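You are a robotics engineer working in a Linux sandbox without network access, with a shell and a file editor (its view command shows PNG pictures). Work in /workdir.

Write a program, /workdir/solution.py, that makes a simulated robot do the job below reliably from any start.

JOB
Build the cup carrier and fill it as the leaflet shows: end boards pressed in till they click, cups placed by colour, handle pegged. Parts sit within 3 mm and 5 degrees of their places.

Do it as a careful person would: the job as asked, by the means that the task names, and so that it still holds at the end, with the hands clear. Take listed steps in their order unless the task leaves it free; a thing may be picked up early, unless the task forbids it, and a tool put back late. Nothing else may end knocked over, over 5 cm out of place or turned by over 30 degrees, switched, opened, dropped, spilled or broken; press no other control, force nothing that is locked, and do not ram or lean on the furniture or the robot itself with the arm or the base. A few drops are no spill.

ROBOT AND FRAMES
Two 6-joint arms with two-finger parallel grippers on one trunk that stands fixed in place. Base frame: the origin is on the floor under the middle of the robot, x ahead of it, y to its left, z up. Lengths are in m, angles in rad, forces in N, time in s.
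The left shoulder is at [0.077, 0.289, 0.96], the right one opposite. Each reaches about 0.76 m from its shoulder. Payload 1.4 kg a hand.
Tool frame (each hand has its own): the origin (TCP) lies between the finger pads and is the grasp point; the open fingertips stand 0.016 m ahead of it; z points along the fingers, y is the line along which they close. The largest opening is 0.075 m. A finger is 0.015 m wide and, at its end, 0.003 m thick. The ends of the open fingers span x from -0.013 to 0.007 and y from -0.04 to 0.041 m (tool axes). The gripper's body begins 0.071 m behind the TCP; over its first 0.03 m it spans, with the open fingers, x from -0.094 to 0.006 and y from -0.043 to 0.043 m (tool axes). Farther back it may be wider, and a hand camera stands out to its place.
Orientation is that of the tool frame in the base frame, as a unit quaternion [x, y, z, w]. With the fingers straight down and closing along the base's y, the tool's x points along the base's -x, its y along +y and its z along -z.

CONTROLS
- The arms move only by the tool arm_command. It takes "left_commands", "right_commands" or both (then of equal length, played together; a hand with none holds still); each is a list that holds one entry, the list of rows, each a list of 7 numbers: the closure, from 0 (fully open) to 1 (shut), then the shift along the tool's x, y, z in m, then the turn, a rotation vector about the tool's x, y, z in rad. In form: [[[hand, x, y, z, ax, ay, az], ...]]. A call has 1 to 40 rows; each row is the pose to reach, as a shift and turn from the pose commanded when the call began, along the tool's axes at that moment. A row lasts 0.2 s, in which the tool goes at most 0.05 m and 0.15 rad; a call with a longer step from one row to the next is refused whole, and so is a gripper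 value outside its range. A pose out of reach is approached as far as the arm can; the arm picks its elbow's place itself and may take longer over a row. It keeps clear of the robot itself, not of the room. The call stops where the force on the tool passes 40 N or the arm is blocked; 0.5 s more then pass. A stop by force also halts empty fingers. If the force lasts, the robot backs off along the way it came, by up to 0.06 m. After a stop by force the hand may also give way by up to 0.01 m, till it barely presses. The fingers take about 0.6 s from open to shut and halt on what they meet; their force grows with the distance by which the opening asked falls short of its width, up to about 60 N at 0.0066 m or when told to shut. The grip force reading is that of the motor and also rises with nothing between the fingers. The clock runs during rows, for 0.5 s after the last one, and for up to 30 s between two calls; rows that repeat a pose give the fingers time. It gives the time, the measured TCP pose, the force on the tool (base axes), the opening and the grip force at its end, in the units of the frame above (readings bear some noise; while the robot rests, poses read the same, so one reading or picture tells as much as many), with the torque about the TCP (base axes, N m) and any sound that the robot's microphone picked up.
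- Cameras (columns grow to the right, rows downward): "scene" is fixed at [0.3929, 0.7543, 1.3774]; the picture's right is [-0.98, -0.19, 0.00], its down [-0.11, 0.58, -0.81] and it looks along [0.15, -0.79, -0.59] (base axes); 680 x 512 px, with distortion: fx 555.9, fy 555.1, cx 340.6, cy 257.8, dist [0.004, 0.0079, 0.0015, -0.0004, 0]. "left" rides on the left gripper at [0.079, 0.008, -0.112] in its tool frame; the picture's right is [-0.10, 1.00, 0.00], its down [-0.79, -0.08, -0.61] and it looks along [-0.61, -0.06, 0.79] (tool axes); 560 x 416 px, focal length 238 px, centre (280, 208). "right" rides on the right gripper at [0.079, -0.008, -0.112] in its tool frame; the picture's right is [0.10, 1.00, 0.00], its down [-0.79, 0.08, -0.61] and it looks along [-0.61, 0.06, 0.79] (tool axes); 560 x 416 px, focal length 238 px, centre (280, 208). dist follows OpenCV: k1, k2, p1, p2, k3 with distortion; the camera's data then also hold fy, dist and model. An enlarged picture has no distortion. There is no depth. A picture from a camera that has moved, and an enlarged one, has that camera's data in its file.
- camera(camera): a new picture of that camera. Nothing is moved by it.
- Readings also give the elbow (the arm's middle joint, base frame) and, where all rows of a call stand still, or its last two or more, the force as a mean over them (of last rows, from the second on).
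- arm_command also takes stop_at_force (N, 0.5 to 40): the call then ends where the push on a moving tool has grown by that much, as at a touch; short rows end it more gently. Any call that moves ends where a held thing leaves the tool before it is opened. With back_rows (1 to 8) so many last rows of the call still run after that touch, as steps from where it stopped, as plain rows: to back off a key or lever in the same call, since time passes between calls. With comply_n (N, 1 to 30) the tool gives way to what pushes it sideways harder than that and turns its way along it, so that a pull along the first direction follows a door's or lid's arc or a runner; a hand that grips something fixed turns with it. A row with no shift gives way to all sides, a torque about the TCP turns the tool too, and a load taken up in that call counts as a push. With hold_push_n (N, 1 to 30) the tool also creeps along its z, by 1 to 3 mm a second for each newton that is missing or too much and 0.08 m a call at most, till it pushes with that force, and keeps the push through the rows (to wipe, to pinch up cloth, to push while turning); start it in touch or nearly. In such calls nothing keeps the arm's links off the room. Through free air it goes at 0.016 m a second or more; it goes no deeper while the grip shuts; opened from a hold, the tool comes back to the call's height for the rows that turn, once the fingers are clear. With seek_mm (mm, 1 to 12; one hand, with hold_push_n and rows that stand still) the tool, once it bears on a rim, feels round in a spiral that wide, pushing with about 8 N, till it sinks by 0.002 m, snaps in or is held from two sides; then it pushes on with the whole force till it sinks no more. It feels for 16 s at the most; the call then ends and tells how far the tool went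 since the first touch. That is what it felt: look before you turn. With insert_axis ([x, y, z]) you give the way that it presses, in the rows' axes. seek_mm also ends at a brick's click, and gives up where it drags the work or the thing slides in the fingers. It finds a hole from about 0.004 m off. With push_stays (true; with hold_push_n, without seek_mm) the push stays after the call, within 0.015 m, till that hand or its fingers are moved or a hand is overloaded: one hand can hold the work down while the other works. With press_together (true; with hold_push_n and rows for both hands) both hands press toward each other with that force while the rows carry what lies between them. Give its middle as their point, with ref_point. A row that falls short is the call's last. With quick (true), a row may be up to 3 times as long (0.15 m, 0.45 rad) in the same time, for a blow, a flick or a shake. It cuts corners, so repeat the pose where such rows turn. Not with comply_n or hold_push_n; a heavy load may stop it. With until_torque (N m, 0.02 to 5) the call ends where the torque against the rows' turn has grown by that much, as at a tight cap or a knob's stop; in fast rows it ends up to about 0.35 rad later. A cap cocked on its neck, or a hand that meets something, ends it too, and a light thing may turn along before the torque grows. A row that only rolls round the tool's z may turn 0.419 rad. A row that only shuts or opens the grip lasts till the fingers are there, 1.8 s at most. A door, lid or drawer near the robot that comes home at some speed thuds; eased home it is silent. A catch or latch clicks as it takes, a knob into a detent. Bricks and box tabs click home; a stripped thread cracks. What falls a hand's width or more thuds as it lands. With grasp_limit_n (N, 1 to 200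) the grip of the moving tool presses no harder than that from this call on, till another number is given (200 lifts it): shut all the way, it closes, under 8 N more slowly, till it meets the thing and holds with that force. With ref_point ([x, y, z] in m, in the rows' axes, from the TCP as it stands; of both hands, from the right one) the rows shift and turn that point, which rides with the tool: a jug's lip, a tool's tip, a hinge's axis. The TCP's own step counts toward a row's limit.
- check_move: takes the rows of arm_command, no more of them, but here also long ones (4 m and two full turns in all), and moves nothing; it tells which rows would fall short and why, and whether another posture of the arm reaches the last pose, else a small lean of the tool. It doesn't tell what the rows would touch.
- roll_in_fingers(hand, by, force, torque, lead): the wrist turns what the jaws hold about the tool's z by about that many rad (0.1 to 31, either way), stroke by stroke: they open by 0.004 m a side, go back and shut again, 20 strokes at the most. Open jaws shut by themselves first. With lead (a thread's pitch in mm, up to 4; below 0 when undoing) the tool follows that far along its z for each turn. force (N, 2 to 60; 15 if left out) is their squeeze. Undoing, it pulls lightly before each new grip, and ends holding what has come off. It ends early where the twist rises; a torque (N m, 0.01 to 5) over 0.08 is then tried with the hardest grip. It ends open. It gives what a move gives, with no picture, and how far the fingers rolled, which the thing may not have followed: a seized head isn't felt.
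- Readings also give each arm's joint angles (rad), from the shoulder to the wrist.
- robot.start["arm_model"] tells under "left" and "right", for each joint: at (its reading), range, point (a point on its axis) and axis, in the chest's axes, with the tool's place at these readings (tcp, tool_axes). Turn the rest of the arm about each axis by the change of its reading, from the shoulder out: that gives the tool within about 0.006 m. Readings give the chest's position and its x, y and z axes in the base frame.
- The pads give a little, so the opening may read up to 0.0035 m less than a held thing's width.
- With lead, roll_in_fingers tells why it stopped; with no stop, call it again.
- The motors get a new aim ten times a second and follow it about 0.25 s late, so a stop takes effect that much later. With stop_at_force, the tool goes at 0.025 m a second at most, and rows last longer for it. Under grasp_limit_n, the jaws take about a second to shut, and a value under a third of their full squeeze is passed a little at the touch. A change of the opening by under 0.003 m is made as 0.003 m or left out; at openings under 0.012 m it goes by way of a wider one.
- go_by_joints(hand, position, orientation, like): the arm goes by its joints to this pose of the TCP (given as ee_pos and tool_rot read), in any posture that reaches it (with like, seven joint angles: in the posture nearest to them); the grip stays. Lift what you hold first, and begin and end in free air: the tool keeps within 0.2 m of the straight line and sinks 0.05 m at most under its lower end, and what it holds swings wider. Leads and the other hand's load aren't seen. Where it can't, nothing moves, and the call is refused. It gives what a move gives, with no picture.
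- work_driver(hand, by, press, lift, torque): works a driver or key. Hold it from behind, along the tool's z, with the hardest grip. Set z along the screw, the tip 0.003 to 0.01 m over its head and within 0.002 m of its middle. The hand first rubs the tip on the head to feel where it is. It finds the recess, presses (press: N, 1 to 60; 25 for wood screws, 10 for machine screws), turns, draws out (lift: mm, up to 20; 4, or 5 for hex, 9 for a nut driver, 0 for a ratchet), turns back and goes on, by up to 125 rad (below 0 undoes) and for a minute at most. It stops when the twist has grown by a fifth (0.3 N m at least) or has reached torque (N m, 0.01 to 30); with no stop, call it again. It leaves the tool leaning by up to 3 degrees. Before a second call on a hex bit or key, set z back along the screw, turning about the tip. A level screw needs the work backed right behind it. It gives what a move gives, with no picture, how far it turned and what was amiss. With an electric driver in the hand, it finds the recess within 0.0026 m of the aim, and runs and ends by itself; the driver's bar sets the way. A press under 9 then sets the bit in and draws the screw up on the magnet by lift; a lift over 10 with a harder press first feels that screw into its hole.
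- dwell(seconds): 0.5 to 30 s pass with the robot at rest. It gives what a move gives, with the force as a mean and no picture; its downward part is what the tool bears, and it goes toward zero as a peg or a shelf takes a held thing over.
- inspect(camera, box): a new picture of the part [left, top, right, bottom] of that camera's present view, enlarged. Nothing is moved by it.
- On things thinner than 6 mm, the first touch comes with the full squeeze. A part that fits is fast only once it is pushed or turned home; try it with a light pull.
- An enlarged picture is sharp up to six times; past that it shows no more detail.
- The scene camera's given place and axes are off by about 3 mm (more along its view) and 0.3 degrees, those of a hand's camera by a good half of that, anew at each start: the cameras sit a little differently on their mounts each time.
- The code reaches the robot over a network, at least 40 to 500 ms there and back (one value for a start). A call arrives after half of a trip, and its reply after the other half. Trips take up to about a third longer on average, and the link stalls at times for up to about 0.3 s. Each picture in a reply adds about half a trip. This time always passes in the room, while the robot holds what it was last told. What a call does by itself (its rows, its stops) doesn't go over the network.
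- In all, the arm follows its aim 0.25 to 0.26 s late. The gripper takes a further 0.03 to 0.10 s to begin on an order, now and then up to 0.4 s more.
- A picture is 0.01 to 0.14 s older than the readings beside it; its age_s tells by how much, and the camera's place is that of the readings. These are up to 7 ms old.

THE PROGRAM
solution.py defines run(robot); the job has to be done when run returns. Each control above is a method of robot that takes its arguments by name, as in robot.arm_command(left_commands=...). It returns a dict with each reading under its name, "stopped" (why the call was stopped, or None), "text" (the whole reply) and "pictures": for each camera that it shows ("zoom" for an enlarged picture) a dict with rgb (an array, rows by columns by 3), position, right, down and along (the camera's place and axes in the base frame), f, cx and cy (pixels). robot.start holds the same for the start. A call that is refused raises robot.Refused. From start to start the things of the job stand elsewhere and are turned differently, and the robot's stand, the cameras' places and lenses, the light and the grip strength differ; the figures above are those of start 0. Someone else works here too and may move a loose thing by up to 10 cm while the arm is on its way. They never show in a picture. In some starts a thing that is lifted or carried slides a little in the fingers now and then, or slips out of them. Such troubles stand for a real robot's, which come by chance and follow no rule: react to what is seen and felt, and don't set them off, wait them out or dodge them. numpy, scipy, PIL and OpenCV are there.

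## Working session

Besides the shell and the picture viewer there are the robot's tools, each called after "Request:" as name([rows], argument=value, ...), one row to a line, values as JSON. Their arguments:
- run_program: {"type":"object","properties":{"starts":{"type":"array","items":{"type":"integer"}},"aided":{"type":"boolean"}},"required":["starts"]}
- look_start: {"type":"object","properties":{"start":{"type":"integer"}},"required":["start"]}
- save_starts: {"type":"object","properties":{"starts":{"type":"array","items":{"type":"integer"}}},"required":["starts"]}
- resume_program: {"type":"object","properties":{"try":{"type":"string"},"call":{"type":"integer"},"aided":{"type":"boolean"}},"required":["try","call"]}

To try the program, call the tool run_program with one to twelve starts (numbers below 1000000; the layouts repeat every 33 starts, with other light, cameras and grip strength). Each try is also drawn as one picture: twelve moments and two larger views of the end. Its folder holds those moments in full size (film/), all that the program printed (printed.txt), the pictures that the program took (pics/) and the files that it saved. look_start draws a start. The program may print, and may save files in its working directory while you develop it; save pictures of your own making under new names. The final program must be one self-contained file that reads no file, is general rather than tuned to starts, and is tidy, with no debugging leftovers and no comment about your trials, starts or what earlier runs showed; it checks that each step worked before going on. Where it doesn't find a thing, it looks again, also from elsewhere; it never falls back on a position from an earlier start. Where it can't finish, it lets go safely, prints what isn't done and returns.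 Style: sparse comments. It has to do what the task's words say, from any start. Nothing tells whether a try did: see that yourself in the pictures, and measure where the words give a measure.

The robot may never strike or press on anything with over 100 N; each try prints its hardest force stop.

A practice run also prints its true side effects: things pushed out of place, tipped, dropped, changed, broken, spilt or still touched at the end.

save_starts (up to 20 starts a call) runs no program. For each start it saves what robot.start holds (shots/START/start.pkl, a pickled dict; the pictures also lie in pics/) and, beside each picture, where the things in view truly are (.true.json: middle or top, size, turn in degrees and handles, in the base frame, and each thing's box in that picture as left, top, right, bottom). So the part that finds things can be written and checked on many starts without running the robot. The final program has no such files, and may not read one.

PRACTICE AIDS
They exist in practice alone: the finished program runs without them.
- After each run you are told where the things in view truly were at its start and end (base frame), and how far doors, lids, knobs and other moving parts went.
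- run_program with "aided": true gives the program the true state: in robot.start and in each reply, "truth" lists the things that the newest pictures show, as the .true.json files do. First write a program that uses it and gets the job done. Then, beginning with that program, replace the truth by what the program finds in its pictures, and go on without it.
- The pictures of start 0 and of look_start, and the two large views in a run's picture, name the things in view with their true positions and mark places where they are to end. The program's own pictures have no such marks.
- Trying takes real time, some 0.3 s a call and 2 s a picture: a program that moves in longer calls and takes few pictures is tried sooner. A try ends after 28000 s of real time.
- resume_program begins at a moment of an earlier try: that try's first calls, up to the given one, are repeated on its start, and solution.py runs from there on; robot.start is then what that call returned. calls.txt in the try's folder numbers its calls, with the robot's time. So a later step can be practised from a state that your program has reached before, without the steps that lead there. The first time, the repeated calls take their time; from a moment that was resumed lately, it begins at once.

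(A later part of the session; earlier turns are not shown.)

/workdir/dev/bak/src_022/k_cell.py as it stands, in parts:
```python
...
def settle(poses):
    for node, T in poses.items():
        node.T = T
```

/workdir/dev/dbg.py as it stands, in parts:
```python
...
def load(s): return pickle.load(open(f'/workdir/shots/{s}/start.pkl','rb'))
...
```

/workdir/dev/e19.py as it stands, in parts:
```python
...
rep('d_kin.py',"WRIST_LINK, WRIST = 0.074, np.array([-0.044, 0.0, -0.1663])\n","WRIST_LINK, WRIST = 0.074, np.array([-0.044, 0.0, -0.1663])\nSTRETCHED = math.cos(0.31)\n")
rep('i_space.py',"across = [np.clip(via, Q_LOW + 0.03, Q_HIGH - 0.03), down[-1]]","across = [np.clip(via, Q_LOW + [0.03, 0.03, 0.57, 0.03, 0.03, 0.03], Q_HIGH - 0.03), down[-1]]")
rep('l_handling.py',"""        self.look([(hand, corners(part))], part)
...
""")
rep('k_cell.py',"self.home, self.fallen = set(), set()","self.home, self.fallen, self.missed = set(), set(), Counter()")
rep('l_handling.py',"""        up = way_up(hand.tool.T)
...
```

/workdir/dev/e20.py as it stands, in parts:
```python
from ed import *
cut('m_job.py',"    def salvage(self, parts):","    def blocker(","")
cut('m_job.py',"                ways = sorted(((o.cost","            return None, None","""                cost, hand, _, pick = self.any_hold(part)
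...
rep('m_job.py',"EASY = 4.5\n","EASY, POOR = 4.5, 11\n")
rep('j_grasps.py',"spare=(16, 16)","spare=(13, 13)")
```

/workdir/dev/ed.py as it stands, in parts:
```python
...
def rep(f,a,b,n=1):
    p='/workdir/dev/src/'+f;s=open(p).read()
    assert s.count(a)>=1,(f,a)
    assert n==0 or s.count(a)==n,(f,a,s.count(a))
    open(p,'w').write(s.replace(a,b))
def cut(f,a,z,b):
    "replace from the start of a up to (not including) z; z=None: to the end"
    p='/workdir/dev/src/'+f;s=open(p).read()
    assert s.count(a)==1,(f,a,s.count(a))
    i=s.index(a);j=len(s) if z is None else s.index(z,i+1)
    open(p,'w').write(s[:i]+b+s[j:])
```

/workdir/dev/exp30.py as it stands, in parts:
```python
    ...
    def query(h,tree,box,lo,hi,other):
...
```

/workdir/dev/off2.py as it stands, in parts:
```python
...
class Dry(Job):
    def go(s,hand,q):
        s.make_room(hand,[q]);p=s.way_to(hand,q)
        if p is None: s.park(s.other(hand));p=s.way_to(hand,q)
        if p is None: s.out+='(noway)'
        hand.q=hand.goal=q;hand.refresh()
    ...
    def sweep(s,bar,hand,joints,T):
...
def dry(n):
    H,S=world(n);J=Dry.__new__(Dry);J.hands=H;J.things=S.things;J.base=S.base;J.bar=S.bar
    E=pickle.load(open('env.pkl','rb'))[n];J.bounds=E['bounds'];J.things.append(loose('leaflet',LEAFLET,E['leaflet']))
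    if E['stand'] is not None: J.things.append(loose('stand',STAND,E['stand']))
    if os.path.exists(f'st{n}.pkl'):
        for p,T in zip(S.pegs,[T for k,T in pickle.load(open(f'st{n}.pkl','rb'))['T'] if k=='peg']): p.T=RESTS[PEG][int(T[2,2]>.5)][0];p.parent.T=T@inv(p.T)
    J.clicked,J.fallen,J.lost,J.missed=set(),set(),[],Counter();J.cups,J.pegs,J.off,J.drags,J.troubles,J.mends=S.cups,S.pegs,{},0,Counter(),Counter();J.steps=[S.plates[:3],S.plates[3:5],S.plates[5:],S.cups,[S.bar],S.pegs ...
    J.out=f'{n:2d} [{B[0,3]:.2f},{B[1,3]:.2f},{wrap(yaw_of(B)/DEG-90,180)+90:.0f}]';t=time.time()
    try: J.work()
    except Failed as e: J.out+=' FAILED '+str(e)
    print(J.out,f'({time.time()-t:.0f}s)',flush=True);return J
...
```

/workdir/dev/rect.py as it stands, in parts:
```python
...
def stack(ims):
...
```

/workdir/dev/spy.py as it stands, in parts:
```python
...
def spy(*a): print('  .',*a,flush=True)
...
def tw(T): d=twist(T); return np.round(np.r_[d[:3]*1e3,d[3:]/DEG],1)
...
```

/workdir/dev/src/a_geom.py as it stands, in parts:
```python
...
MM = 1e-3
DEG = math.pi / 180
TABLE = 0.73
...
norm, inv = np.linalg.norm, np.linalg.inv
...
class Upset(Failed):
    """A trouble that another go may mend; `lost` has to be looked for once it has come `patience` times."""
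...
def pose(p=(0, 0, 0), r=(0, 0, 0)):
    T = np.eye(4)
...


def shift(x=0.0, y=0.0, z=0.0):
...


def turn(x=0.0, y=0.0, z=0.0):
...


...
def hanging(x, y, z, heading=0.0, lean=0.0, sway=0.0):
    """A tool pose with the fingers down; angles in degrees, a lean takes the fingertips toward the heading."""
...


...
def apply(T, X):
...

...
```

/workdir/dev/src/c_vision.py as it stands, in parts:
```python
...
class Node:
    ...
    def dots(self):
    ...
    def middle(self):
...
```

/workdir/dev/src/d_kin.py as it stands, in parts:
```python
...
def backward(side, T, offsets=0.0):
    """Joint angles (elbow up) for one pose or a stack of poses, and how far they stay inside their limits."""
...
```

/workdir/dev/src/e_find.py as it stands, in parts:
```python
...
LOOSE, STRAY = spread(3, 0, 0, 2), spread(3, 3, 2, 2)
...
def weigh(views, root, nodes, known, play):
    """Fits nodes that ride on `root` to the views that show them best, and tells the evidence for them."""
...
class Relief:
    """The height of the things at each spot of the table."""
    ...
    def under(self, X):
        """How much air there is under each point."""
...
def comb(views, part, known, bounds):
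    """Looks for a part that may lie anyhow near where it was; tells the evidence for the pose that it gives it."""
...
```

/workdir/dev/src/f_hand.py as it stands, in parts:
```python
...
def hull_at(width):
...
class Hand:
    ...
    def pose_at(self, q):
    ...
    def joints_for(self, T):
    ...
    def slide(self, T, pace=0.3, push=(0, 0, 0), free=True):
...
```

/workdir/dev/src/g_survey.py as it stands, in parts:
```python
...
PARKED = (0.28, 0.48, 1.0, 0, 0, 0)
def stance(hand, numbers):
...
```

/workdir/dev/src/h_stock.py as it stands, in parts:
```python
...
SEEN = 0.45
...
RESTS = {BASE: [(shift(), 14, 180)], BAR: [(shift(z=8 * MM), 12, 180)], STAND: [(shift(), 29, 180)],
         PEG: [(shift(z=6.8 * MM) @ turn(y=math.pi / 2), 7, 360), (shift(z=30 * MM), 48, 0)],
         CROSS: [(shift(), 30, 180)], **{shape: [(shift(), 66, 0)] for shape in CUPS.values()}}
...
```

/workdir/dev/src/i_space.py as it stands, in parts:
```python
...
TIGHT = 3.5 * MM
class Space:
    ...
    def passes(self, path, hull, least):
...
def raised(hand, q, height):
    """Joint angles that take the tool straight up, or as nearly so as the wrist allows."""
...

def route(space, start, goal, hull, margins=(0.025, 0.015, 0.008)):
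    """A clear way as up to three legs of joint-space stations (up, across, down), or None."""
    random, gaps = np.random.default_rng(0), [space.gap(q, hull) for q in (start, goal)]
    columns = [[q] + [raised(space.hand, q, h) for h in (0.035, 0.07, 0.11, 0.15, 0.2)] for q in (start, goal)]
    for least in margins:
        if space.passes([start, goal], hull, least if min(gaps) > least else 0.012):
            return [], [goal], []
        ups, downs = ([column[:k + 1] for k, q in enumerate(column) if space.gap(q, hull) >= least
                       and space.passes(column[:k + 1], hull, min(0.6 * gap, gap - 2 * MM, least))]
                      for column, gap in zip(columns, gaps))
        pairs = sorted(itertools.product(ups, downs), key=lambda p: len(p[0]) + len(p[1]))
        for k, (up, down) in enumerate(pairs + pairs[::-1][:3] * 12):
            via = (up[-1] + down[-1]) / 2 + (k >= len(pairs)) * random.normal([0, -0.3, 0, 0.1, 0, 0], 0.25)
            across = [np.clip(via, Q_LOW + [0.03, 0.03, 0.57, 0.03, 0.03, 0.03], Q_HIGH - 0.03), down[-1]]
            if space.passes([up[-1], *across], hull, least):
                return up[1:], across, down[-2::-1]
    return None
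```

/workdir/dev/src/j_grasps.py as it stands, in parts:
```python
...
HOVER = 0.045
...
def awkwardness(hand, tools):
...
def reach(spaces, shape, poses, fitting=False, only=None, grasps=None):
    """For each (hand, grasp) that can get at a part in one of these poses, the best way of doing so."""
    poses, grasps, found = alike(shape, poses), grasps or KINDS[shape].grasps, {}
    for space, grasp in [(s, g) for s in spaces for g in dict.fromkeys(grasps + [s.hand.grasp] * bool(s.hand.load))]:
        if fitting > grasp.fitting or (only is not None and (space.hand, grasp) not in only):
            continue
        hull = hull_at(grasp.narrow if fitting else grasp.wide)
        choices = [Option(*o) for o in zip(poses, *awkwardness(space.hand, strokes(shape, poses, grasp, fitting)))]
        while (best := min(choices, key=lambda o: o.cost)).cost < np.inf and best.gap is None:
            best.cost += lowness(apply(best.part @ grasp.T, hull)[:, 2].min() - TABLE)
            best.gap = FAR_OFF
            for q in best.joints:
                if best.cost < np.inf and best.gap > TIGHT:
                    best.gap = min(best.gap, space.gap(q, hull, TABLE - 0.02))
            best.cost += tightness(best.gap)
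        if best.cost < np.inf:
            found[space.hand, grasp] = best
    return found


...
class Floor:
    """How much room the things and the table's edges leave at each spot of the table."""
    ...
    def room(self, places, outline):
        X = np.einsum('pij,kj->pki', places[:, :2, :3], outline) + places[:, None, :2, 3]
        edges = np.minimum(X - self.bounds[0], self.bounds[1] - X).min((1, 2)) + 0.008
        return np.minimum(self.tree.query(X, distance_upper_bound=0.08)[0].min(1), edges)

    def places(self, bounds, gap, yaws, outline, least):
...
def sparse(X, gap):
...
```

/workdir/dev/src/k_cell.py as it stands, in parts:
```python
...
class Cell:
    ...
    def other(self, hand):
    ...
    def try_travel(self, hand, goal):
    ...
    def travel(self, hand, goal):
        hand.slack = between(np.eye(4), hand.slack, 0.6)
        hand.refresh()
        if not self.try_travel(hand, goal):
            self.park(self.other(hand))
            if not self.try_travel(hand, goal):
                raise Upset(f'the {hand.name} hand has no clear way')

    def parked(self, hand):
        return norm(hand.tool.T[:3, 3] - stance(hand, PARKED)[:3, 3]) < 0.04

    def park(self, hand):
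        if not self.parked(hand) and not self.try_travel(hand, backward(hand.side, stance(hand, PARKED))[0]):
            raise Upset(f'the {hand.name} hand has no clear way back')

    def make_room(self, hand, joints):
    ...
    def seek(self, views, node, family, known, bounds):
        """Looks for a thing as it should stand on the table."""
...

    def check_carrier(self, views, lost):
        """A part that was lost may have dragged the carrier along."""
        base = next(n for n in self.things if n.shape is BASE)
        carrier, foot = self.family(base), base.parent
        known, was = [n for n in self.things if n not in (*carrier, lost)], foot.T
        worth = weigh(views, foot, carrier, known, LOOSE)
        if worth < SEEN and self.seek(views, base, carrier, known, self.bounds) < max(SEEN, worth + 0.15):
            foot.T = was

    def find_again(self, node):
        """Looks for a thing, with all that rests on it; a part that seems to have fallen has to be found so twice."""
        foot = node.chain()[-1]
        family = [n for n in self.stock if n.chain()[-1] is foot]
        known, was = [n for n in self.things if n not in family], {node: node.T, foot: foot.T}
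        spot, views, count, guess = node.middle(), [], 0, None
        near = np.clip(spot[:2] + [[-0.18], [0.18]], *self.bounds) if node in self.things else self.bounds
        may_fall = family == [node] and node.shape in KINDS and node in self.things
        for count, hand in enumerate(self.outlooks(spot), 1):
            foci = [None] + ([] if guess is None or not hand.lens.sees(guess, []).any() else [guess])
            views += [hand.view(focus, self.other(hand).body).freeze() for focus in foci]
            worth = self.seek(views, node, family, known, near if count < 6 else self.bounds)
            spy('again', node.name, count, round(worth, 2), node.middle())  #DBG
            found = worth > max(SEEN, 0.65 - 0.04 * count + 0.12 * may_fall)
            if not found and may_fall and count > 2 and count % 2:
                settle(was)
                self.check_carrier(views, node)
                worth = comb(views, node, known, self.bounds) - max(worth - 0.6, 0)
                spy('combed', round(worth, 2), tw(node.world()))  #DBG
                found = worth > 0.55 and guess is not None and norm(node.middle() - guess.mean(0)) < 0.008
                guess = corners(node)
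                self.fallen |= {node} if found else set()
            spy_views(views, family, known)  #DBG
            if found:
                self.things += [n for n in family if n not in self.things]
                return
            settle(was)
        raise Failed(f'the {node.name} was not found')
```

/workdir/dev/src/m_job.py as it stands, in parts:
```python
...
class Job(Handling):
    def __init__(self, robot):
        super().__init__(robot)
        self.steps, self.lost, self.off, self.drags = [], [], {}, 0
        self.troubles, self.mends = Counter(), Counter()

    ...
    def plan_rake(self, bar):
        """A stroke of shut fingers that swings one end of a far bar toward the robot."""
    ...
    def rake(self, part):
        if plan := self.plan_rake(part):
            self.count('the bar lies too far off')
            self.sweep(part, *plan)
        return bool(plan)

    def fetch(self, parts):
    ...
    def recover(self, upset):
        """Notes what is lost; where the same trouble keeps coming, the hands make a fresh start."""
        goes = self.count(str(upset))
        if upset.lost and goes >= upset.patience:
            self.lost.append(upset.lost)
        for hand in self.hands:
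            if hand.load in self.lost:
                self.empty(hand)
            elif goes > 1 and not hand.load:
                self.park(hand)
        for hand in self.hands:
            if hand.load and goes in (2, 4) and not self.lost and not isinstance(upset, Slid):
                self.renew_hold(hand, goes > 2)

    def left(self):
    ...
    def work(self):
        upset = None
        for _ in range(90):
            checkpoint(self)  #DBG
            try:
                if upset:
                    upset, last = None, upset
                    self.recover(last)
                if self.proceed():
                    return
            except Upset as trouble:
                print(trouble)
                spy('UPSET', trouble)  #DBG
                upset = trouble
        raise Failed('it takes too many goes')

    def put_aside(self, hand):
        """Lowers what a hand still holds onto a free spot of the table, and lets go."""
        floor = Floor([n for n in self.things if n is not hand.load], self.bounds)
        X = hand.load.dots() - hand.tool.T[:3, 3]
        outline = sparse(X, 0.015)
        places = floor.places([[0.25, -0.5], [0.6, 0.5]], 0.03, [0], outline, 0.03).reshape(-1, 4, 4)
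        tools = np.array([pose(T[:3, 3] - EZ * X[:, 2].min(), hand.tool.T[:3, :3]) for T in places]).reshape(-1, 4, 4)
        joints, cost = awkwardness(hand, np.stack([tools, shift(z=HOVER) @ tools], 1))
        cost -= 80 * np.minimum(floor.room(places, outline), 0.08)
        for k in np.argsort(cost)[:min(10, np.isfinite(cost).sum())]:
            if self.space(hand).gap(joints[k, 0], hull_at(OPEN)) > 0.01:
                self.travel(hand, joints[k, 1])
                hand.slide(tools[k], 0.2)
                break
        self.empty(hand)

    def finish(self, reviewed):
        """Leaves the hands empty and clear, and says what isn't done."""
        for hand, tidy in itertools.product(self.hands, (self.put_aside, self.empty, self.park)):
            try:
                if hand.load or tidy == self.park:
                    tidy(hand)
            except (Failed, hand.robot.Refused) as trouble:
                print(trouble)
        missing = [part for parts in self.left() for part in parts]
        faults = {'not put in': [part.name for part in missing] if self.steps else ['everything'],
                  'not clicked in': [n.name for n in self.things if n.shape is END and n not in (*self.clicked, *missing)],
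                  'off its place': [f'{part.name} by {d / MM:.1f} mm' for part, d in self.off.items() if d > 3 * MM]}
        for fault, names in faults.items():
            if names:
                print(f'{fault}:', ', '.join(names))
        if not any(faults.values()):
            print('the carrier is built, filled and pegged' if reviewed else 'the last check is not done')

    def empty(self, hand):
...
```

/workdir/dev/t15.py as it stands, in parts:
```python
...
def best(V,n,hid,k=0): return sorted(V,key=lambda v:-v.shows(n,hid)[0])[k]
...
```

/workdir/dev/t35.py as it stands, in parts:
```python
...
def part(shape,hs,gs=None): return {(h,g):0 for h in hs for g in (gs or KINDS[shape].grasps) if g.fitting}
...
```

View /workdir/dev/v/a.png

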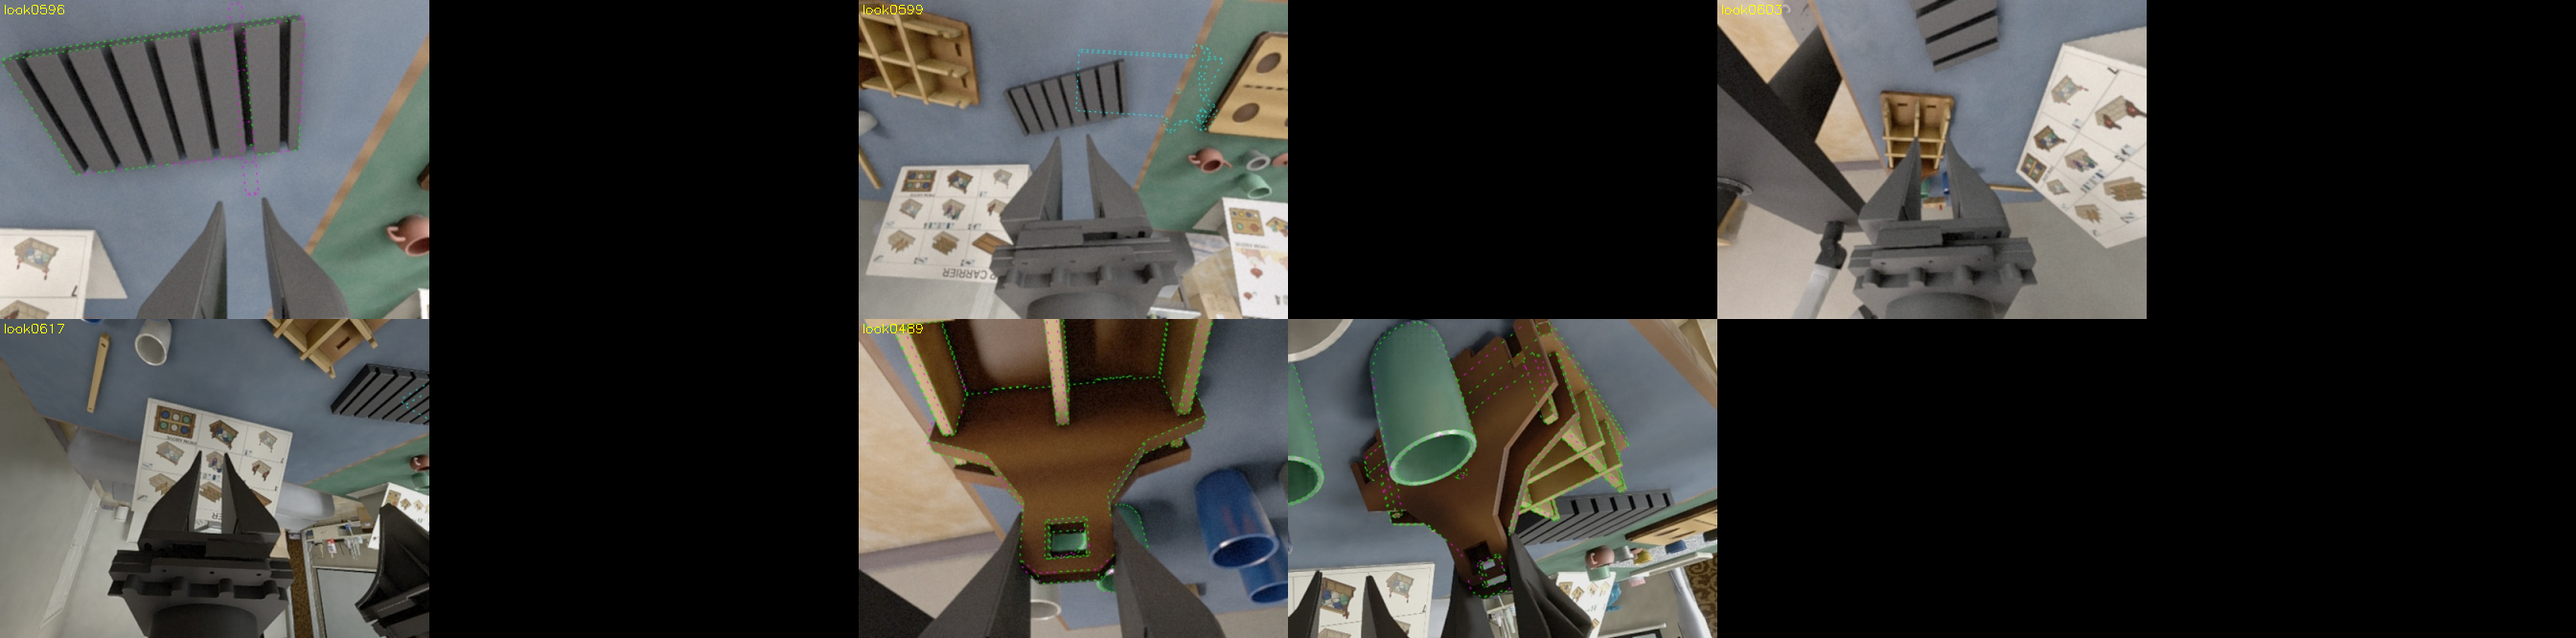

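```bash
cd /workdir/dev; cat ed.py; cat > e21.py <<'E'
from ed import *
# routes may also start or end along the tool's own axis
cut('i_space.py','def route(space','        pairs = sorted(','''def exits(hand, q):
    """Two columns of joint-space stations that lead off a pose: upward, and back along the fingers."""
    joints, margin = hand.joints_for(hand.pose_at(q) @ np.array([shift(z=-d) for d in (0.035, 0.07, 0.11)]))
    return [[q, *(raised(hand, q, h) for h in (0.035, 0.07, 0.11, 0.15, 0.2))],
            [q, *joints[np.minimum.accumulate(margin) > 0.03]]]


def route(space, start, goal, hull, margins=(0.025, 0.015, 0.008)):
    """A clear way as up to three legs of joint-space stations (off, across, on), or None."""
    random, gaps = np.random.default_rng(0), [space.gap(q, hull) for q in (start, goal)]
    ends = [exits(space.hand, q) for q in (start, goal)]
    for count, least in itertools.product((1, 2), margins):
        if space.passes([start, goal], hull, least if min(gaps) > least else 0.012):
            return [], [goal], []
        ups, downs = ([column[:k + 1] for column in columns[:count] for k, q in enumerate(column)
                       if space.gap(q, hull) >= least
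                       and space.passes(column[:k + 1], hull, min(0.6 * gap, gap - 2 * MM, least))]
                      for columns, gap in zip(ends, gaps))
''')
rep('k_cell.py','''        if not self.try_travel(hand, goal):
            self.park(self.other(hand))
            if not self.try_travel(hand, goal):
                raise Upset(f'the {hand.name} hand has no clear way')

    def parked(self, hand):
        return norm(hand.tool.T[:3, 3] - stance(hand, PARKED)[:3, 3]) < 0.04

    def park(self, hand):
        if not self.parked(hand) and not self.try_travel(hand, backward(hand.side, stance(hand, PARKED))[0]):
            raise Upset(f'the {hand.name} hand has no clear way back')
''','''        if not (self.try_travel(hand, goal) or self.try_park(self.other(hand)) and self.try_travel(hand, goal)):
            raise Upset(f'the {hand.name} hand has no clear way')

    def try_park(self, hand):
        T = stance(hand, PARKED)
        return norm((hand.tool.T - T)[:3, 3]) < 0.04 or self.try_travel(hand, backward(hand.side, T)[0])

    def park(self, hand):
        if not (self.try_park(hand) or self.try_park(self.other(hand)) and self.try_park(hand)):
            raise Upset(f'the {hand.name} hand has no clear way back')
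''')
rep('k_cell.py','''        self.park(hand)
        return False
''','''        if not self.try_park(hand):
            raise Upset(f'the {hand.name} hand has no clear way back')
        return False
''')
cut('k_cell.py','    def check_carrier','    def find_again','''    def check_others(self, views, lost):
        """What seems lost may have dragged something along, or be hidden by something else that was moved."""
        for node in sorted(self.things, key=lambda n: norm(n.middle() - lost.middle())):
            family, foot = self.family(node), node.parent
            if node is family[0] and node.shape in RESTS and lost not in family and node not in self.fallen:
                known, was = [n for n in self.things if n not in (*family, lost)], {node: node.T, foot: foot.T}
                near = np.clip(node.middle()[:2] + [[-0.13], [0.13]], *self.bounds)
                worth = weigh(views, foot, family, known, LOOSE) if norm(node.middle() - lost.middle()) < 0.3 else 1
                if worth > SEEN or self.seek(views, node, family, known, near) < max(0.55, worth + 0.15):
                    settle(was)
                else: spy('MOVED', node.name, tw(was[foot]), tw(foot.T))  #DBG

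''')
rep('k_cell.py','''        spot, views, count, guess = node.middle(), [], 0, None
''','''        spot, views, guess, combed = node.middle(), [], None, 0
''')
rep('k_cell.py','''            worth = self.seek(views, node, family, known, near if count < 6 else self.bounds)
''','''            if node in self.things and count < 6:
                self.check_others(views, node)
            worth = self.seek(views, node, family, known, near if count < 6 else self.bounds)
''')
rep('k_cell.py','''            found = worth > max(SEEN, 0.65 - 0.04 * count + 0.12 * may_fall)
''','''            found = worth > max(SEEN, 0.65 - 0.04 * count + 0.12 * may_fall, combed)
            if may_fall and (Relief(known).under(node.dots()) < -8 * MM).mean() > 0.15:
                found, worth = False, 0
''')
rep('k_cell.py','''                self.check_carrier(views, node)
                worth = comb(views, node, known, self.bounds) - max(worth - 0.6, 0)
''','''                combed = comb(views, node, known, self.bounds)
                worth = combed - max(worth - 0.6, 0)
''')
rep('j_grasps.py','''        hull = hull_at(grasp.narrow if fitting else grasp.wide)
        choices''','''        hull, shut = hull_at(grasp.narrow if fitting else grasp.wide), hull_at(grasp.width)
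        choices''')
rep('j_grasps.py','''            for q in best.joints:
                if best.cost < np.inf and best.gap > TIGHT:
                    best.gap = min(best.gap, space.gap(q, hull, TABLE - 0.02))
''','''            for q, X in [(q, hull) for q in best.joints] + [(best.joints[0], shut)] * (grasp.fitting > fitting):
                if best.cost < np.inf and best.gap > TIGHT:
                    best.gap = min(best.gap, space.gap(q, X, TABLE - 0.02))
''')
rep('m_job.py','''        if plan := self.plan_rake(part):
            self.count('the bar lies too far off')
            self.sweep(part, *plan)
        return bool(plan)
''','''        """Tells whether a stroke was made; strokes that get the bar nowhere are given up for the time being."""
        stand = round(100 * norm(part.middle()[:2])), sum(map(len, self.left()))
        self.rakes[stand] += 1
        if plan := self.rakes[stand] < 5 and self.plan_rake(part):
            self.sweep(part, *plan)
        return bool(plan)
''')
rep('m_job.py','self.troubles, self.mends = Counter(), Counter()','self.troubles, self.mends, self.rakes = Counter(), Counter(), Counter()')
rep('m_job.py','for _ in range(90):','for _ in range(130):')
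cut('m_job.py','    def put_aside','    def finish','''    def put_aside(self, hand):
        """Lays what a hand still holds on a free spot of the table, as low as it can, and lets go."""
        others = [n for n in self.things if n is not hand.load]
        floor, space, plans = Floor(others, self.bounds), self.space(hand, shy=False), []
        X, hull = apply(inv(hand.tool.T), hand.load.dots()), hull_at(hand.grasp.wide)
        tilts = [hanging(0, 0, 0, heading, lean) @ turn(z=roll * DEG) for heading, lean, roll
                 in itertools.product(range(-90, 91, 30), (0, 25, 50, 70), range(-90, 91, 45))]
        for bonus, tilt in [(5, pose(r=hand.tool.T[:3, :3]))] + [(0, tilt) for tilt in tilts]:
            low, outline = min(apply(tilt, X)[:, 2].min(), apply(tilt, hull)[:, 2].min() - 6 * MM), sparse(apply(tilt, X), 0.02)
            places = floor.places([[0.25, -0.5], [0.6, 0.5]], 0.04, [0], outline, 0.025)
            tools = places @ shift(z=-low) @ tilt
            joints, cost = awkwardness(hand, np.stack([tools, shift(z=HOVER) @ tools], 1))
            cost += 100 * (apply(tilt, X)[:, 2].mean() - low) - 80 * floor.room(places, outline) - bonus
            plans += [(cost[k], joints[k], tools[k]) for k in np.argsort(cost)[:3] if cost[k] < np.inf]
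        self.try_park(self.other(hand))
        for _, joints, tool in sorted(plans, key=first)[:40]:
            if space.gap(joints[0], hull, 0) > 0.01 and self.try_travel(hand, joints[1]):
                break
        else:
            tool = shift(z=-Relief(others).under(apply(hand.tool.T, np.vstack([X, hull]))).min()) @ hand.tool.T
        hand.slide(tool, 0.2)
        self.empty(hand)

''')
rep('j_grasps.py','''        edges = np.minimum(X - self.bounds[0], self.bounds[1] - X).min((1, 2)) + 0.008
        return np.minimum(self.tree.query(X, distance_upper_bound=0.08)[0].min(1), edges)
''','''        edges = np.minimum(X - self.bounds[0], self.bounds[1] - X).min((1, 2)) + 0.008
        return np.minimum(self.tree.query(X, distance_upper_bound=0.08)[0].min(1), edges).clip(max=0.08)
''')
E
python e21.py; cat >> spy.py <<'E'
_up=upgrade
def upgrade(job):
    _up(job)
    if not hasattr(job,'rakes'): job.rakes=Counter()
    return job
E
sed -i 's/J.clicked,J.fallen,J.lost,J.missed=/J.rakes=Counter();J.clicked,J.fallen,J.lost,J.missed=/' off2.py; cat off.py dbg.py | head -60; tail -8 v/dry032.txt | cut -c1-200
```

```text
import sys
def rep(f,a,b,n=1):
    p='/workdir/dev/src/'+f;s=open(p).read()
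    assert s.count(a)>=1,(f,a)
    assert n==0 or s.count(a)==n,(f,a,s.count(a))
    open(p,'w').write(s.replace(a,b))
def cut(f,a,z,b):
    "replace from the start of a up to (not including) z; z=None: to the end"
    p='/workdir/dev/src/'+f;s=open(p).read()
    assert s.count(a)==1,(f,a,s.count(a))
    i=s.index(a);j=len(s) if z is None else s.index(z,i+1)
    open(p,'w').write(s[:i]+b+s[j:])
from dbg import *
class R0:
    def __init__(s,n): s.start=load(n)
def world(n):
    r=R0(n);H=[Hand(r,'left',1),Hand(r,'right',-1)]
    for h in H: h.q=h.goal=backward(h.side,stance(h,PARKED))[0];h.refresh()
    S=Stock.__new__(Stock);tr=truth(n);N=tnodes(tr)
    S.base=loose('base',BASE,N['base'].T);S.rack=loose('rack',RACK,N['rack'].T)
    S.plates=[Node(nm,s,parent=seated(shift(0,(k-3)*.036,.006),S.rack.parent,IN_RACK)) for k,(nm,s) in enumerate(zip('LLLXXEE',[LONG]*3+[CROSS]*2+[END]*2))]
    C=[N[k].T for k in N if k[0]=='c'];rng=np.random.default_rng(n);rng.shuffle(C)
    S.cups=[loose('c',CUPS[h],T) for T,h in zip(C,['blue','green','white']*2)]
    S.bar=loose('B',BAR,shift(z=-.008)@N['bar'].T);S.pegs=[]
    for t in tr:
        if t['name']=='handle peg':
            p=loose('p',PEG,flat(*t['centre'][:2],rng.uniform(0,7)));S.pegs.append(p)
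            if not t['tilt']: p.T=shift(z=.03)
    S.things=[S.base,S.rack,*S.plates,*S.cups,S.bar,*S.pegs]
    return H,S
if __name__=='__main__':
  for n in range(int(sys.argv[1]),33,2):
    H,S=world(n);t=time.time();out=''
    if len(sys.argv)>2: S.base.parent.T=flat(*eval(sys.argv[2]))
    free={k:list(v) for k,v in PLACES.items()}
    for p in [*S.plates,*sorted(S.cups,key=lambda c:c.shape.hue=='white'),S.bar,*S.pegs]:
        if not free[p.shape]: continue
        sp=[Space(h,[x for x in S.things if x is not p]) for h in H];B=S.base.world()
        picks=reach(sp,p.shape,[p.world()]);puts=reach(sp,p.shape,[B@T for T in free[p.shape]],True)
        b=pair(picks,puts);k=0
        if b[1]: k=int(np.argmin([norm((B@T)[:3,3]-b[4].part[:3,3]) for T in free[p.shape]]));out+=f' {p.name}{b[1].name[0]}{b[0]:<4.1f}'
        else: out+=f' {p.name}'+('-' if picks else 'P')+('-' if puts else 'Q')+'***'
        p.T=np.eye(4);p.parent=Node('s',T=free[p.shape].pop(k),parent=S.base.parent)
    print(f'{n:2d} {B[0,3]:.2f} {B[1,3]:5.2f} {wrap(yaw_of(B)/DEG-90,180)+90:4.0f}',out,round(time.time()-t),flush=True)
import glob,pickle,json,sys,time
for f in sorted(glob.glob('/workdir/dev/src/*.py')): exec(compile(open(f).read(),f,'exec'),globals())
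exec(open("/workdir/dev/spy.py").read())
np.set_printoptions(precision=4,suppress=True,linewidth=190)
def load(s): return pickle.load(open(f'/workdir/shots/{s}/start.pkl','rb'))
def truth(s):
    T={}
    for c in ['scene','left','right']:
        for t in json.load(open(f'/workdir/shots/{s}/pics/000_{c}.true.json'))['things']: T[(t['name'],tuple(t['centre']))]=t
    return list(T.values())
def tnodes(tr):
    N={}
    g=lambda n:[t for t in tr if t['name']==n]
    t=g('carrier base')[0];N['base']=Node('base',BASE,flat(*t['centre'][:2],t['yaw']*DEG))
    L=g('long slat');C=g('cross slat')
    pts=np.array([t['centre'][:2] for t in sorted(L+C,key=lambda t:t['centre'][1])]);d=unit(pts[-1]-pts[0]);yaw=math.atan2(d[1],d[0])-math.pi/2
    c=pts.mean(0)+d*.036
    N['rack']=Node('rack',RACK,flat(*c,yaw))
    for i,s in enumerate([LONG]*3+[CROSS]*2+[END]*2): N[f'p{i}']=Node(f'p{i}',s,shift(0,(i-3)*.036,.006),N['rack'])
    t=g('handle bar')[0];N['bar']=Node('bar',BAR,flat(*t['centre'][:2],t['yaw']*DEG,.738))
    for i,t in enumerate(g('tall tea cup')): N[f'c{i}']=Node(f'c{i}',CUPS['white'],flat(*t['centre'][:2],0))
    return N
def grid(ims,cols,f='/workdir/dev/v/a.png'):
    h=max(i.shape[0] for i in ims);w=max(i.shape[1] for i in ims)
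    ims=[np.pad(i,((0,h-i.shape[0]),(0,w-i.shape[1]),(0,0))) for i in ims]
    while len(ims)%cols: ims.append(ims[0]*0)
    cv2.imwrite(f,np.vstack([np.hstack(ims[i:i+cols]) for i in range(0,len(ims),cols)])[...,::-1])
24 [0.55,0.04,105] RAKEr Ll4 [0.38,0.02,90] Ll3 Ll3 Xl5 ~Xl4 Xl4 El3 El1 cr3 cr4 cr6 cr7 RAKEr cr2 cl4 Br8 pr6 pr8 (118s)
25 [0.48,0.01,3] RAKEr Ll3 [0.38,0.04,93] Ll3 Ll3 Xl5 ~Xl6 Xl3 El3 El1 cr3 cl3 cr5 cr2 cr8 cr3 Br8 pr7 ~pr4 pr6 (106s)
26 [0.47,-0.04,152] RAKEr Ll4 [0.40,-0.02,92] Ll4 Ll4 Xl5 ~Xl4 Xl3 El3 El4 cr3 cr4 RAKEr cr6 cr7 cr2 cr4 ~pr8 RAKEr ~Br2 Br6 pr6 pr8 (160s)
27 [0.54,0.00,13] Ll4 [0.42,0.02,103] Ll4 Ll4 Xl5 ~Xl6 Xl3 El3 El3 [0.44,0.00,58] cr3 cr4 cr6 cr6 cr2 cr4 Br5 pr2 ~pr6 pr6 (94s)
28 [0.40,0.05,9] Ll3 [0.38,0.06,54] Ll3 Ll3 Xl5 ~Xl4 Xl4 El3 El0 [0.34,0.04,174] cr3 cr5 cr5 cr2 cl4 cr11 [0.44,0.08,99] Br7 pr6 pr8 (120s)
29 [0.54,0.05,150] RAKEr Ll4 [0.42,0.02,90] Ll4 Ll4 Xl5 ~Xl4 Xl4 El4 El2 cr3 cr4 RAKEr cr6 cr2 cr8 cr3 ~Br2 Br7 pr3 pr8 (138s)
30 [0.49,0.01,167] RAKEr RAKEr RAKEr Ll3 [0.42,0.02,107] Ll3 Ll3 Xl5 ~Xl5 Xl3 El4 El3 [0.52,-0.02,17] cr3 cr4 cr6 cr7 cr3 cr4 RAKEr RAKEr Br6 pr5 ~pr5 pr6 (97s)
31 [0.47,0.04,13] RAKEr Ll3 [0.38,0.02,88] Ll3 Ll3 Xl5 ~Xl4 Xl4 El4 El1 cr3 cr4 cr5 cr6 cr2 cl4 Br8 pr6 pr9 (106s)
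```

```bash
cd /workdir/dev; cat src/c_vision.py; grep -n "RACK\|STAND\|LEAFLET\|^PEG\|^END\|^BASE\|^BAR" src/b_shapes.py; cat src/a_geom.py | head -50
```

```text
# ---------------------------------------------------------------- fitting the shapes to pictures

class Node:
    """A frame that rides on its parent; it may carry a shape, and `play` is how far it may be from where it was."""

    def __init__(self, name, shape=None, T=None, parent=None, play=None):
        self.name, self.shape, self.parent, self.play = name, shape, parent, play
        self.T = np.eye(4) if T is None else T
        self.seat, self.share = None, 1.0

    def world(self):
        return self.T if self.parent is None else self.parent.world() @ self.T

    def chain(self):
        return [self] + ([] if self.parent is None else self.parent.chain())

    def attach(self, parent):
        T = self.world()
        self.parent, self.T = parent, T if parent is None else inv(parent.world()) @ T

    def dots(self):
        return apply(self.world(), self.shape.dots)

    def middle(self):
        return apply(self.world(), self.shape.centre)


def corners(node, T=None):
    return apply(node.world() if T is None else T, node.shape.corners)


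def settle(poses):
    for node, T in poses.items():
        node.T = T


def camera_pose(picture):
    u, _, vt = np.linalg.svd(np.c_[picture['right'], picture['down'], picture['along']])
    return pose(picture['position'], u @ vt)


def sample(image, uv):
    flat_uv = np.asarray(uv, np.float32).reshape(-1, 2)
    n = len(flat_uv)
    grid = np.zeros((n // 1024 + 1, 1024, 2), np.float32)
    grid.reshape(-1, 2)[:n] = flat_uv
    out = cv2.remap(image, grid, None, cv2.INTER_LINEAR, borderMode=cv2.BORDER_REPLICATE)
    return out.reshape(-1, *image.shape[2:])[:n].reshape(np.shape(uv)[:-1] + image.shape[2:])


def hue_score(tone, hue):
    """How well tones (log colours, less that of the cloth) agree with a hue."""
    a, b, light = tone[..., 0] - tone[..., 1], tone[..., 1] - tone[..., 2], tone.mean(-1)
    if hue == 'wood':
        return ramp(a + b, 0.35, 0.58) * ramp(b - 0.35 * a, -0.05, 0.05) * ramp(a, 0, 0.1)
    if hue == 'red':
        return ramp(a - 2 * b, 0.1, 0.35) * ramp(a, 0.2, 0.4)
    if hue == 'green':
        return ramp(b - a, 0.15, 0.3) * ramp(a, 0.1, 0)
    if hue == 'blue':
        return np.maximum(ramp(-a - b, 0.15, 0.35), ramp(-b, 0.02, 0.14) * ramp(light, -0.4, -0.8))
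    if hue == 'white':
        return ramp(np.hypot(a - 0.17, b - 0.2), 0.2, 0.12) * ramp(light, -0.7, -0.4)
    if hue == 'dark':
        return ramp(light, -0.1, -0.4)
    return ramp(np.hypot(a, b), 0.14, 0.07)


class View:
    """A hand's picture, taken from the frame `eye` past the nodes in `body`."""

    def __init__(self, picture, eye, body=(), cloth=None):
        self.eye, self.body = eye, list(body)
        self.f = float(picture['f'])
        self.c = np.array([picture['cx'], picture['cy']], float) - PIXEL_MIDDLE
        self.rgb = np.ascontiguousarray(picture['rgb'])
        self.size = np.array(self.rgb.shape[1::-1])
        self.cloth = self.commonest_tone() if cloth is None else cloth
        self.tones, self.zoom = {}, 1.0

    def commonest_tone(self):
        spots = np.mgrid[0.3:0.7:0.005, -0.45:0.45:0.005, TABLE:TABLE + 1].reshape(3, -1).T
        tone = np.log(sample(cv2.blur(self.rgb, (5, 5)), self.project(spots[self.sees(spots, [])])) + 14.0)
        chroma = np.diff(tone)
        near = norm(chroma[::20, None] - chroma, axis=2) < 0.04
        return np.median(tone[near[near.sum(1).argmax()]], 0).astype(np.float32)

    def tone(self, blur):
        if blur not in self.tones:
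            self.tones[blur] = np.log(cv2.GaussianBlur(self.rgb.astype(np.float32), (0, 0), blur) + 14) - self.cloth
        return self.tones[blur]

    def freeze(self):
        """Cuts the view loose from its hand, which may then move on."""
        self.eye = Node('eye', T=self.eye.world())
        self.body = [Node(n.name, n.shape, inv(self.eye.T) @ n.world(), self.eye) for n in self.body]
        return self

    def cover(self, nodes):
        """The pixels that the nodes or the robot take up."""
        mask = np.zeros(self.rgb.shape[:2], np.uint8)
        for node in [*nodes, *self.body]:
            P = apply(inv(self.eye.world()) @ node.world(), node.shape.quads)
            for quad in np.round(self.pixels(P[P[..., 2].min(1) > 0.01])).astype(np.int32):
                cv2.fillConvexPoly(mask, quad, 1)
        return cv2.dilate(mask, np.ones((5, 5), np.uint8))

    def pixels(self, P):
        return self.f * P[..., :2] / np.maximum(P[..., 2:], 1e-3) + self.c

    def project(self, X):
        return self.pixels(apply(inv(self.eye.world()), X))

    def inside(self, uv, margin=2):
        return ((uv >= margin) & (uv <= self.size - 1 - margin)).all(-1)

    def rays(self, uv):
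        uv = np.asarray(uv, float)
        return np.concatenate([(uv - self.c) / self.f, np.ones(uv.shape[:-1] + (1,))], -1)

    def on_level(self, uv, z):
        T = self.eye.world()
        d = self.rays(uv) @ T[:3, :3].T
        return T[:3, 3] + d * ((z - T[2, 3]) / d[..., 2:])

    def sees(self, X, hiders, slack=0.4 * MM):
        from_world = inv(self.eye.world())
        P = apply(from_world, X)
        seen = (P[:, 2] > 0.02) & self.inside(self.pixels(P))
        reach = 1 - slack / norm(P, axis=1)
        for node in [*self.body, *hiders]:
            pick = np.flatnonzero(seen)
            if not len(pick):
                break
            s, T = node.shape, from_world @ node.world()
            origin, d = inv(T)[:3, 3], P[pick] @ T[:3, :3] + 1e-12
            t0, t1 = (s.lo - origin) / d, (s.hi - origin) / d
            enter, leave = np.minimum(t0, t1).max(1), np.maximum(t0, t1).min(1)
            near = (enter <= leave) & (leave > 0) & (enter < reach[pick])
            if not near.any():
                continue
            pick, d = pick[near], d[near]
            depth = ((s.quads[:, 0] - origin) * s.normals).sum(1)
            front = depth < -1e-7
            V = s.quads[front] - origin
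            walls = np.cross(V, np.roll(V, -1, 1)).transpose(1, 2, 0)
            i, j = np.nonzero(np.logical_and.reduce([d @ wall <= 1e-14 for wall in walls]))
            t = depth[front][j] / np.minimum((d[i] * s.normals[front][j]).sum(1), -1e-12)
            seen[pick[i[t < reach[pick[i]]]]] = False
        return seen

    def shows(self, node, hiders):
        """The area, in pixels, over which the node should show, and the part of it that has its hue."""
        T, s = node.world(), node.shape
        step = len(s.dots) // 400 + 1
        X = apply(T, s.dots[::step] + 0.5 * MM * s.facing[::step])
        sight = self.eye.world()[:3, 3] - X
        area = (sight * (s.facing[::step] @ T[:3, :3].T)).sum(1) / norm(sight, axis=1) ** 3
        area = np.maximum(area, 0) * self.sees(X, hiders) * step * (3.5 * MM * self.f) ** 2
        return area.sum(), area @ hue_score(sample(self.tone(0.7), self.project(X)), s.hue)


PIXEL_MIDDLE = 0.5


class Outline:
    """Points on the edges of a node that a view can see, and the picture's edges near each of them."""

    def __init__(self, view, node, hiders, gap):
        self.view, self.node = view, node
        s, T = node.shape, inv(view.eye.world()) @ node.world()
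        sight = unit(inv(T)[:3, 3] - (s.a + s.b) / 2)
        f1, f2 = (s.n1 * sight).sum(1), (s.n2 * sight).sum(1)
        rim = (f1 > 0) != (f2 > 0)
        A, B = apply(T, s.a), apply(T, s.b)
        k = np.flatnonzero((rim | (s.sharp & (f1 > 0))) & (np.maximum(A[:, 2], B[:, 2]) > 0.03))
        length = norm(np.cross(s.b[k] - s.a[k], sight[k]), axis=1) * view.f / np.maximum((A + B)[k, 2] / 2, 0.08)
        count = np.clip(np.round(length / gap), 1, 150).astype(int)
        e = np.repeat(k, count)
        along = (np.arange(len(e)) - np.repeat(np.cumsum(count) - count, count) + 0.5) / np.repeat(count, count)
        span = np.repeat(length / count, count)
        X = s.a[e] + (s.b - s.a)[e] * along[:, None]
        ok = span > (0.3 if s is PEG else 1.2)
        ok[ok] = view.sees(apply(node.world(), X[ok]), hiders)
        e = e[ok]
        self.X, self.span, self.rim = X[ok], np.minimum(span[ok], gap), rim[e]
        self.tangent, self.out = unit(s.b - s.a)[e], unit(s.n1 + s.n2)[e]
        self.weight = self.span / gap
        self.edge = e

    def locate(self):
        T = inv(self.view.eye.world()) @ self.node.world()
        self.P = apply(T, self.X)
        return self.view.pixels(self.P)

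    def aim(self):
        self.uv = self.locate()
        R = (inv(self.view.eye.world()) @ self.node.world())[:3, :3]
        self.along = unit(self.view.pixels(self.P + 1e-4 * self.tangent @ R.T) - self.uv)
        self.normal = self.along[:, ::-1] * [1, -1]
        outward = self.view.pixels(self.P + 1e-4 * self.out @ R.T) - self.uv
        self.normal *= np.where((self.normal * outward).sum(1) < 0, -1, 1)[:, None]

    def profile(self, reach, blur):
        """Strength of the picture's edges along each point's normal."""
        self.aim()
        step = max(0.5, blur * 0.6)
        pad = int(round((1.2 + blur) / step))
        offsets = np.arange(-int(reach / step) - pad, int(reach / step) + pad + 1) * step
        side = np.linspace(-0.4, 0.4, 5)[:, None, None] * self.span[:, None] * self.along
        grid = (self.uv + side)[:, :, None] + offsets[:, None] * self.normal[:, None]
        tone = sample(self.view.tone(blur), grid).mean(0)
        slope = (tone[:, pad + 1:tone.shape[1] - pad + 1] - tone[:, pad - 1:-pad - 1]) * (0.6 + blur) / step
        grey = slope.mean(2)
        strength = np.sqrt(grey ** 2 + 1.5 * ((slope - grey[..., None]) ** 2).sum(2))
        own = hue_score(tone, self.node.shape.hue)
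        inner, outer = own[:, :-2 * pad], own[:, 2 * pad:]
        fits = np.where(self.rim[:, None], inner, np.maximum(inner, outer))
        return offsets[pad:-pad], strength, 0.1 + 0.9 * fits

    def search(self, reach, blur):
        offsets, g, fits = self.profile(reach, blur)
        left, mid, right = g[:, :-2], g[:, 1:-1], g[:, 2:]
        worth = np.where((mid > left) & (mid >= right), ramp(mid, 0.015, 0.3) ** 0.7 * fits[:, 1:-1], 0)
        where = offsets[1:-1] + (offsets[1] - offsets[0]) * np.clip(
            (right - left) / np.maximum(2 * (2 * mid - left - right), 1e-9), -0.5, 0.5)
        top = np.argsort(-worth, 1)[:, :5]
        self.found, self.worth = np.take_along_axis(where, top, 1), np.take_along_axis(worth, top, 1)

    def match(self, width):
        miss = self.found - ((self.locate() - self.uv) * self.normal).sum(1)[:, None]
        w = self.worth * np.exp(-0.5 * (miss / width) ** 2)
        total = w.sum(1)
        return (w * miss).sum(1) / (total + 1e-9), total / (total + 0.12)

    def jacobian(self, free):
        eye, P = self.view.eye.world(), self.P
        grad = np.c_[self.normal, -(self.normal * P[:, :2]).sum(1) / P[:, 2]] * (self.view.f / P[:, 2:]) @ eye[:3, :3].T
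        X = apply(eye, P)
        J = np.zeros((len(P), 6 * len(free)))
        for i, node in enumerate(free):
            sign = (node in self.node.chain()) - (node in self.view.eye.chain())
            if sign:
                T = node.world()
                J[:, 6 * i:6 * i + 6] = sign * np.c_[grad @ T[:3, :3], np.cross(X - T[:3, 3], grad) @ T[:3, :3]]
        return J


COARSE = [(14, 2.0, 6, 3), (7, 1.2, 3, 1.5), (4, 0.7, 1.5, 0.7), (3, 0.7, 0.8, 0.6)]
FINE, WIDE = COARSE[1:], [(26, 3.2, 11, 5)] + COARSE


class Fit:
    """Moves the nodes in `free` (node: spread of its prior) till the edges of `nodes` lie on those in the views."""

    def __init__(self, views, nodes, hiders, free, stages=COARSE, priors=None, gap=9):
        order = list(free)
        priors = {**{n: n.T if n.seat is None else n.seat for n in order}, **(priors or {})}
        stiff = np.concatenate([np.maximum(free[n], 1e-6) ** -2.0 for n in order] or [np.zeros(0)])
        H = np.diag(stiff)
        for k, (reach, blur, wide, narrow) in enumerate(stages):
            if k in (0, len(stages) - 2):
                lines = [Outline(v, n, hiders, gap) for v in views for n in nodes]
                lines = [o for o in lines if len(o.X)]
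            scales = [o.view.zoom ** (0.3 + 0.23 * (len(stages) - 1 - k)) for o in lines]
            for o, scale in zip(lines, scales):
                o.search(reach * scale, blur * scale)
            J = np.vstack([o.jacobian(order) for o in lines] or [np.zeros((0, len(stiff)))])
            for width in np.geomspace(wide, narrow, 6) if lines and order else ():
                miss, w = np.hstack([np.array(o.match(width * s)) * [o.weight ** 0, o.weight / (1 + width * s) ** 2]
                                     for o, s in zip(lines, scales)])
                off = np.concatenate([twist(inv(priors[n]) @ n.T) for n in order])
                H = J.T @ (J * w[:, None]) + np.diag(stiff)
                step = 1.3 * np.linalg.solve(H, J.T @ (w * miss) - stiff * off)
                for i, n in enumerate(order):
                    n.T = n.T @ untwist(step[6 * i:6 * i + 6])
        self.lines, self.order, self.covariance = lines, order, np.linalg.inv(H)
        self.cost = sum(((twist(inv(priors[n]) @ n.T) / np.maximum(free[n], 1e-6)) ** 2).sum() for n in order)
        for o in lines:
            o.hold = o.match(0.8 * o.view.zoom ** 0.5)[1]

    def support(self, nodes, view=None):
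        """The share of the nodes' edge points that the pictures bear out, and their number."""
        lines = [o for o in self.lines if o.node in nodes and view in (None, o.view)]
        count = sum(o.weight.sum() for o in lines)
        return sum((o.hold * o.weight).sum() for o in lines) / max(count, 1e-6), count

    def doubt(self, node):
        i = 6 * self.order.index(node)
        return np.sqrt(np.diag(self.covariance)[i:i + 6])
122:PEG_X = 107
123:END_EDGE = [(74, 50), (40, 66), (18.5, 100), (18.5, 131), (11.5, 138)]
126:BASE = Shape(solid([oblong(116, 77, z, cut=5) for z in (0, 14)], pockets=(
132:END = Shape(plate(notch(0, 7.2, 8, 29, 2) + [(21, 8), (21, 1.5), (22.5, 0), (39.5, 0), (41, 1.5), (41, 8)]
136:BAR = Shape(solid([oblong(122, 7, z, cut=2.5) for z in (-8, 8)],
138:PEG = Shape(solid([circle(r, z, n=24) for r, z in
141:RACK = Shape(block(-56, 56, -125, 125, 0, 20), 'dark')
142:LEAFLET = Shape(solid([oblong(2, 210, 0, 2), oblong(2, 210, 265, 142)]), 'white', 8)
143:STAND = Shape(solid([oblong(50, 22, z) for z in (0, 30)],
import itertools
import math
import re
from collections import Counter

import cv2
import numpy as np
from scipy import ndimage
from scipy.optimize import least_squares
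from scipy.spatial import cKDTree
from scipy.spatial.transform import Rotation

MM = 1e-3
DEG = math.pi / 180
TABLE = 0.73
EX, EY, EZ = np.eye(3)
DOWN = np.diag([-1.0, 1.0, -1.0, 1.0])
norm, inv = np.linalg.norm, np.linalg.inv


class Failed(Exception):
    pass


class Upset(Failed):
    """A trouble that another go may mend; `lost` has to be looked for once it has come `patience` times."""

    def __init__(self, text, lost=None, patience=1):
        super().__init__(text)
        self.lost, self.patience = lost, patience


class Stopped(Upset):
    pass


class Slid(Upset):
    pass


# ---------------------------------------------------------------- poses

def first(items):
    return items[0]


def ramp(x, lo, hi):
    return np.clip((x - lo) / (hi - lo), 0, 1)
```

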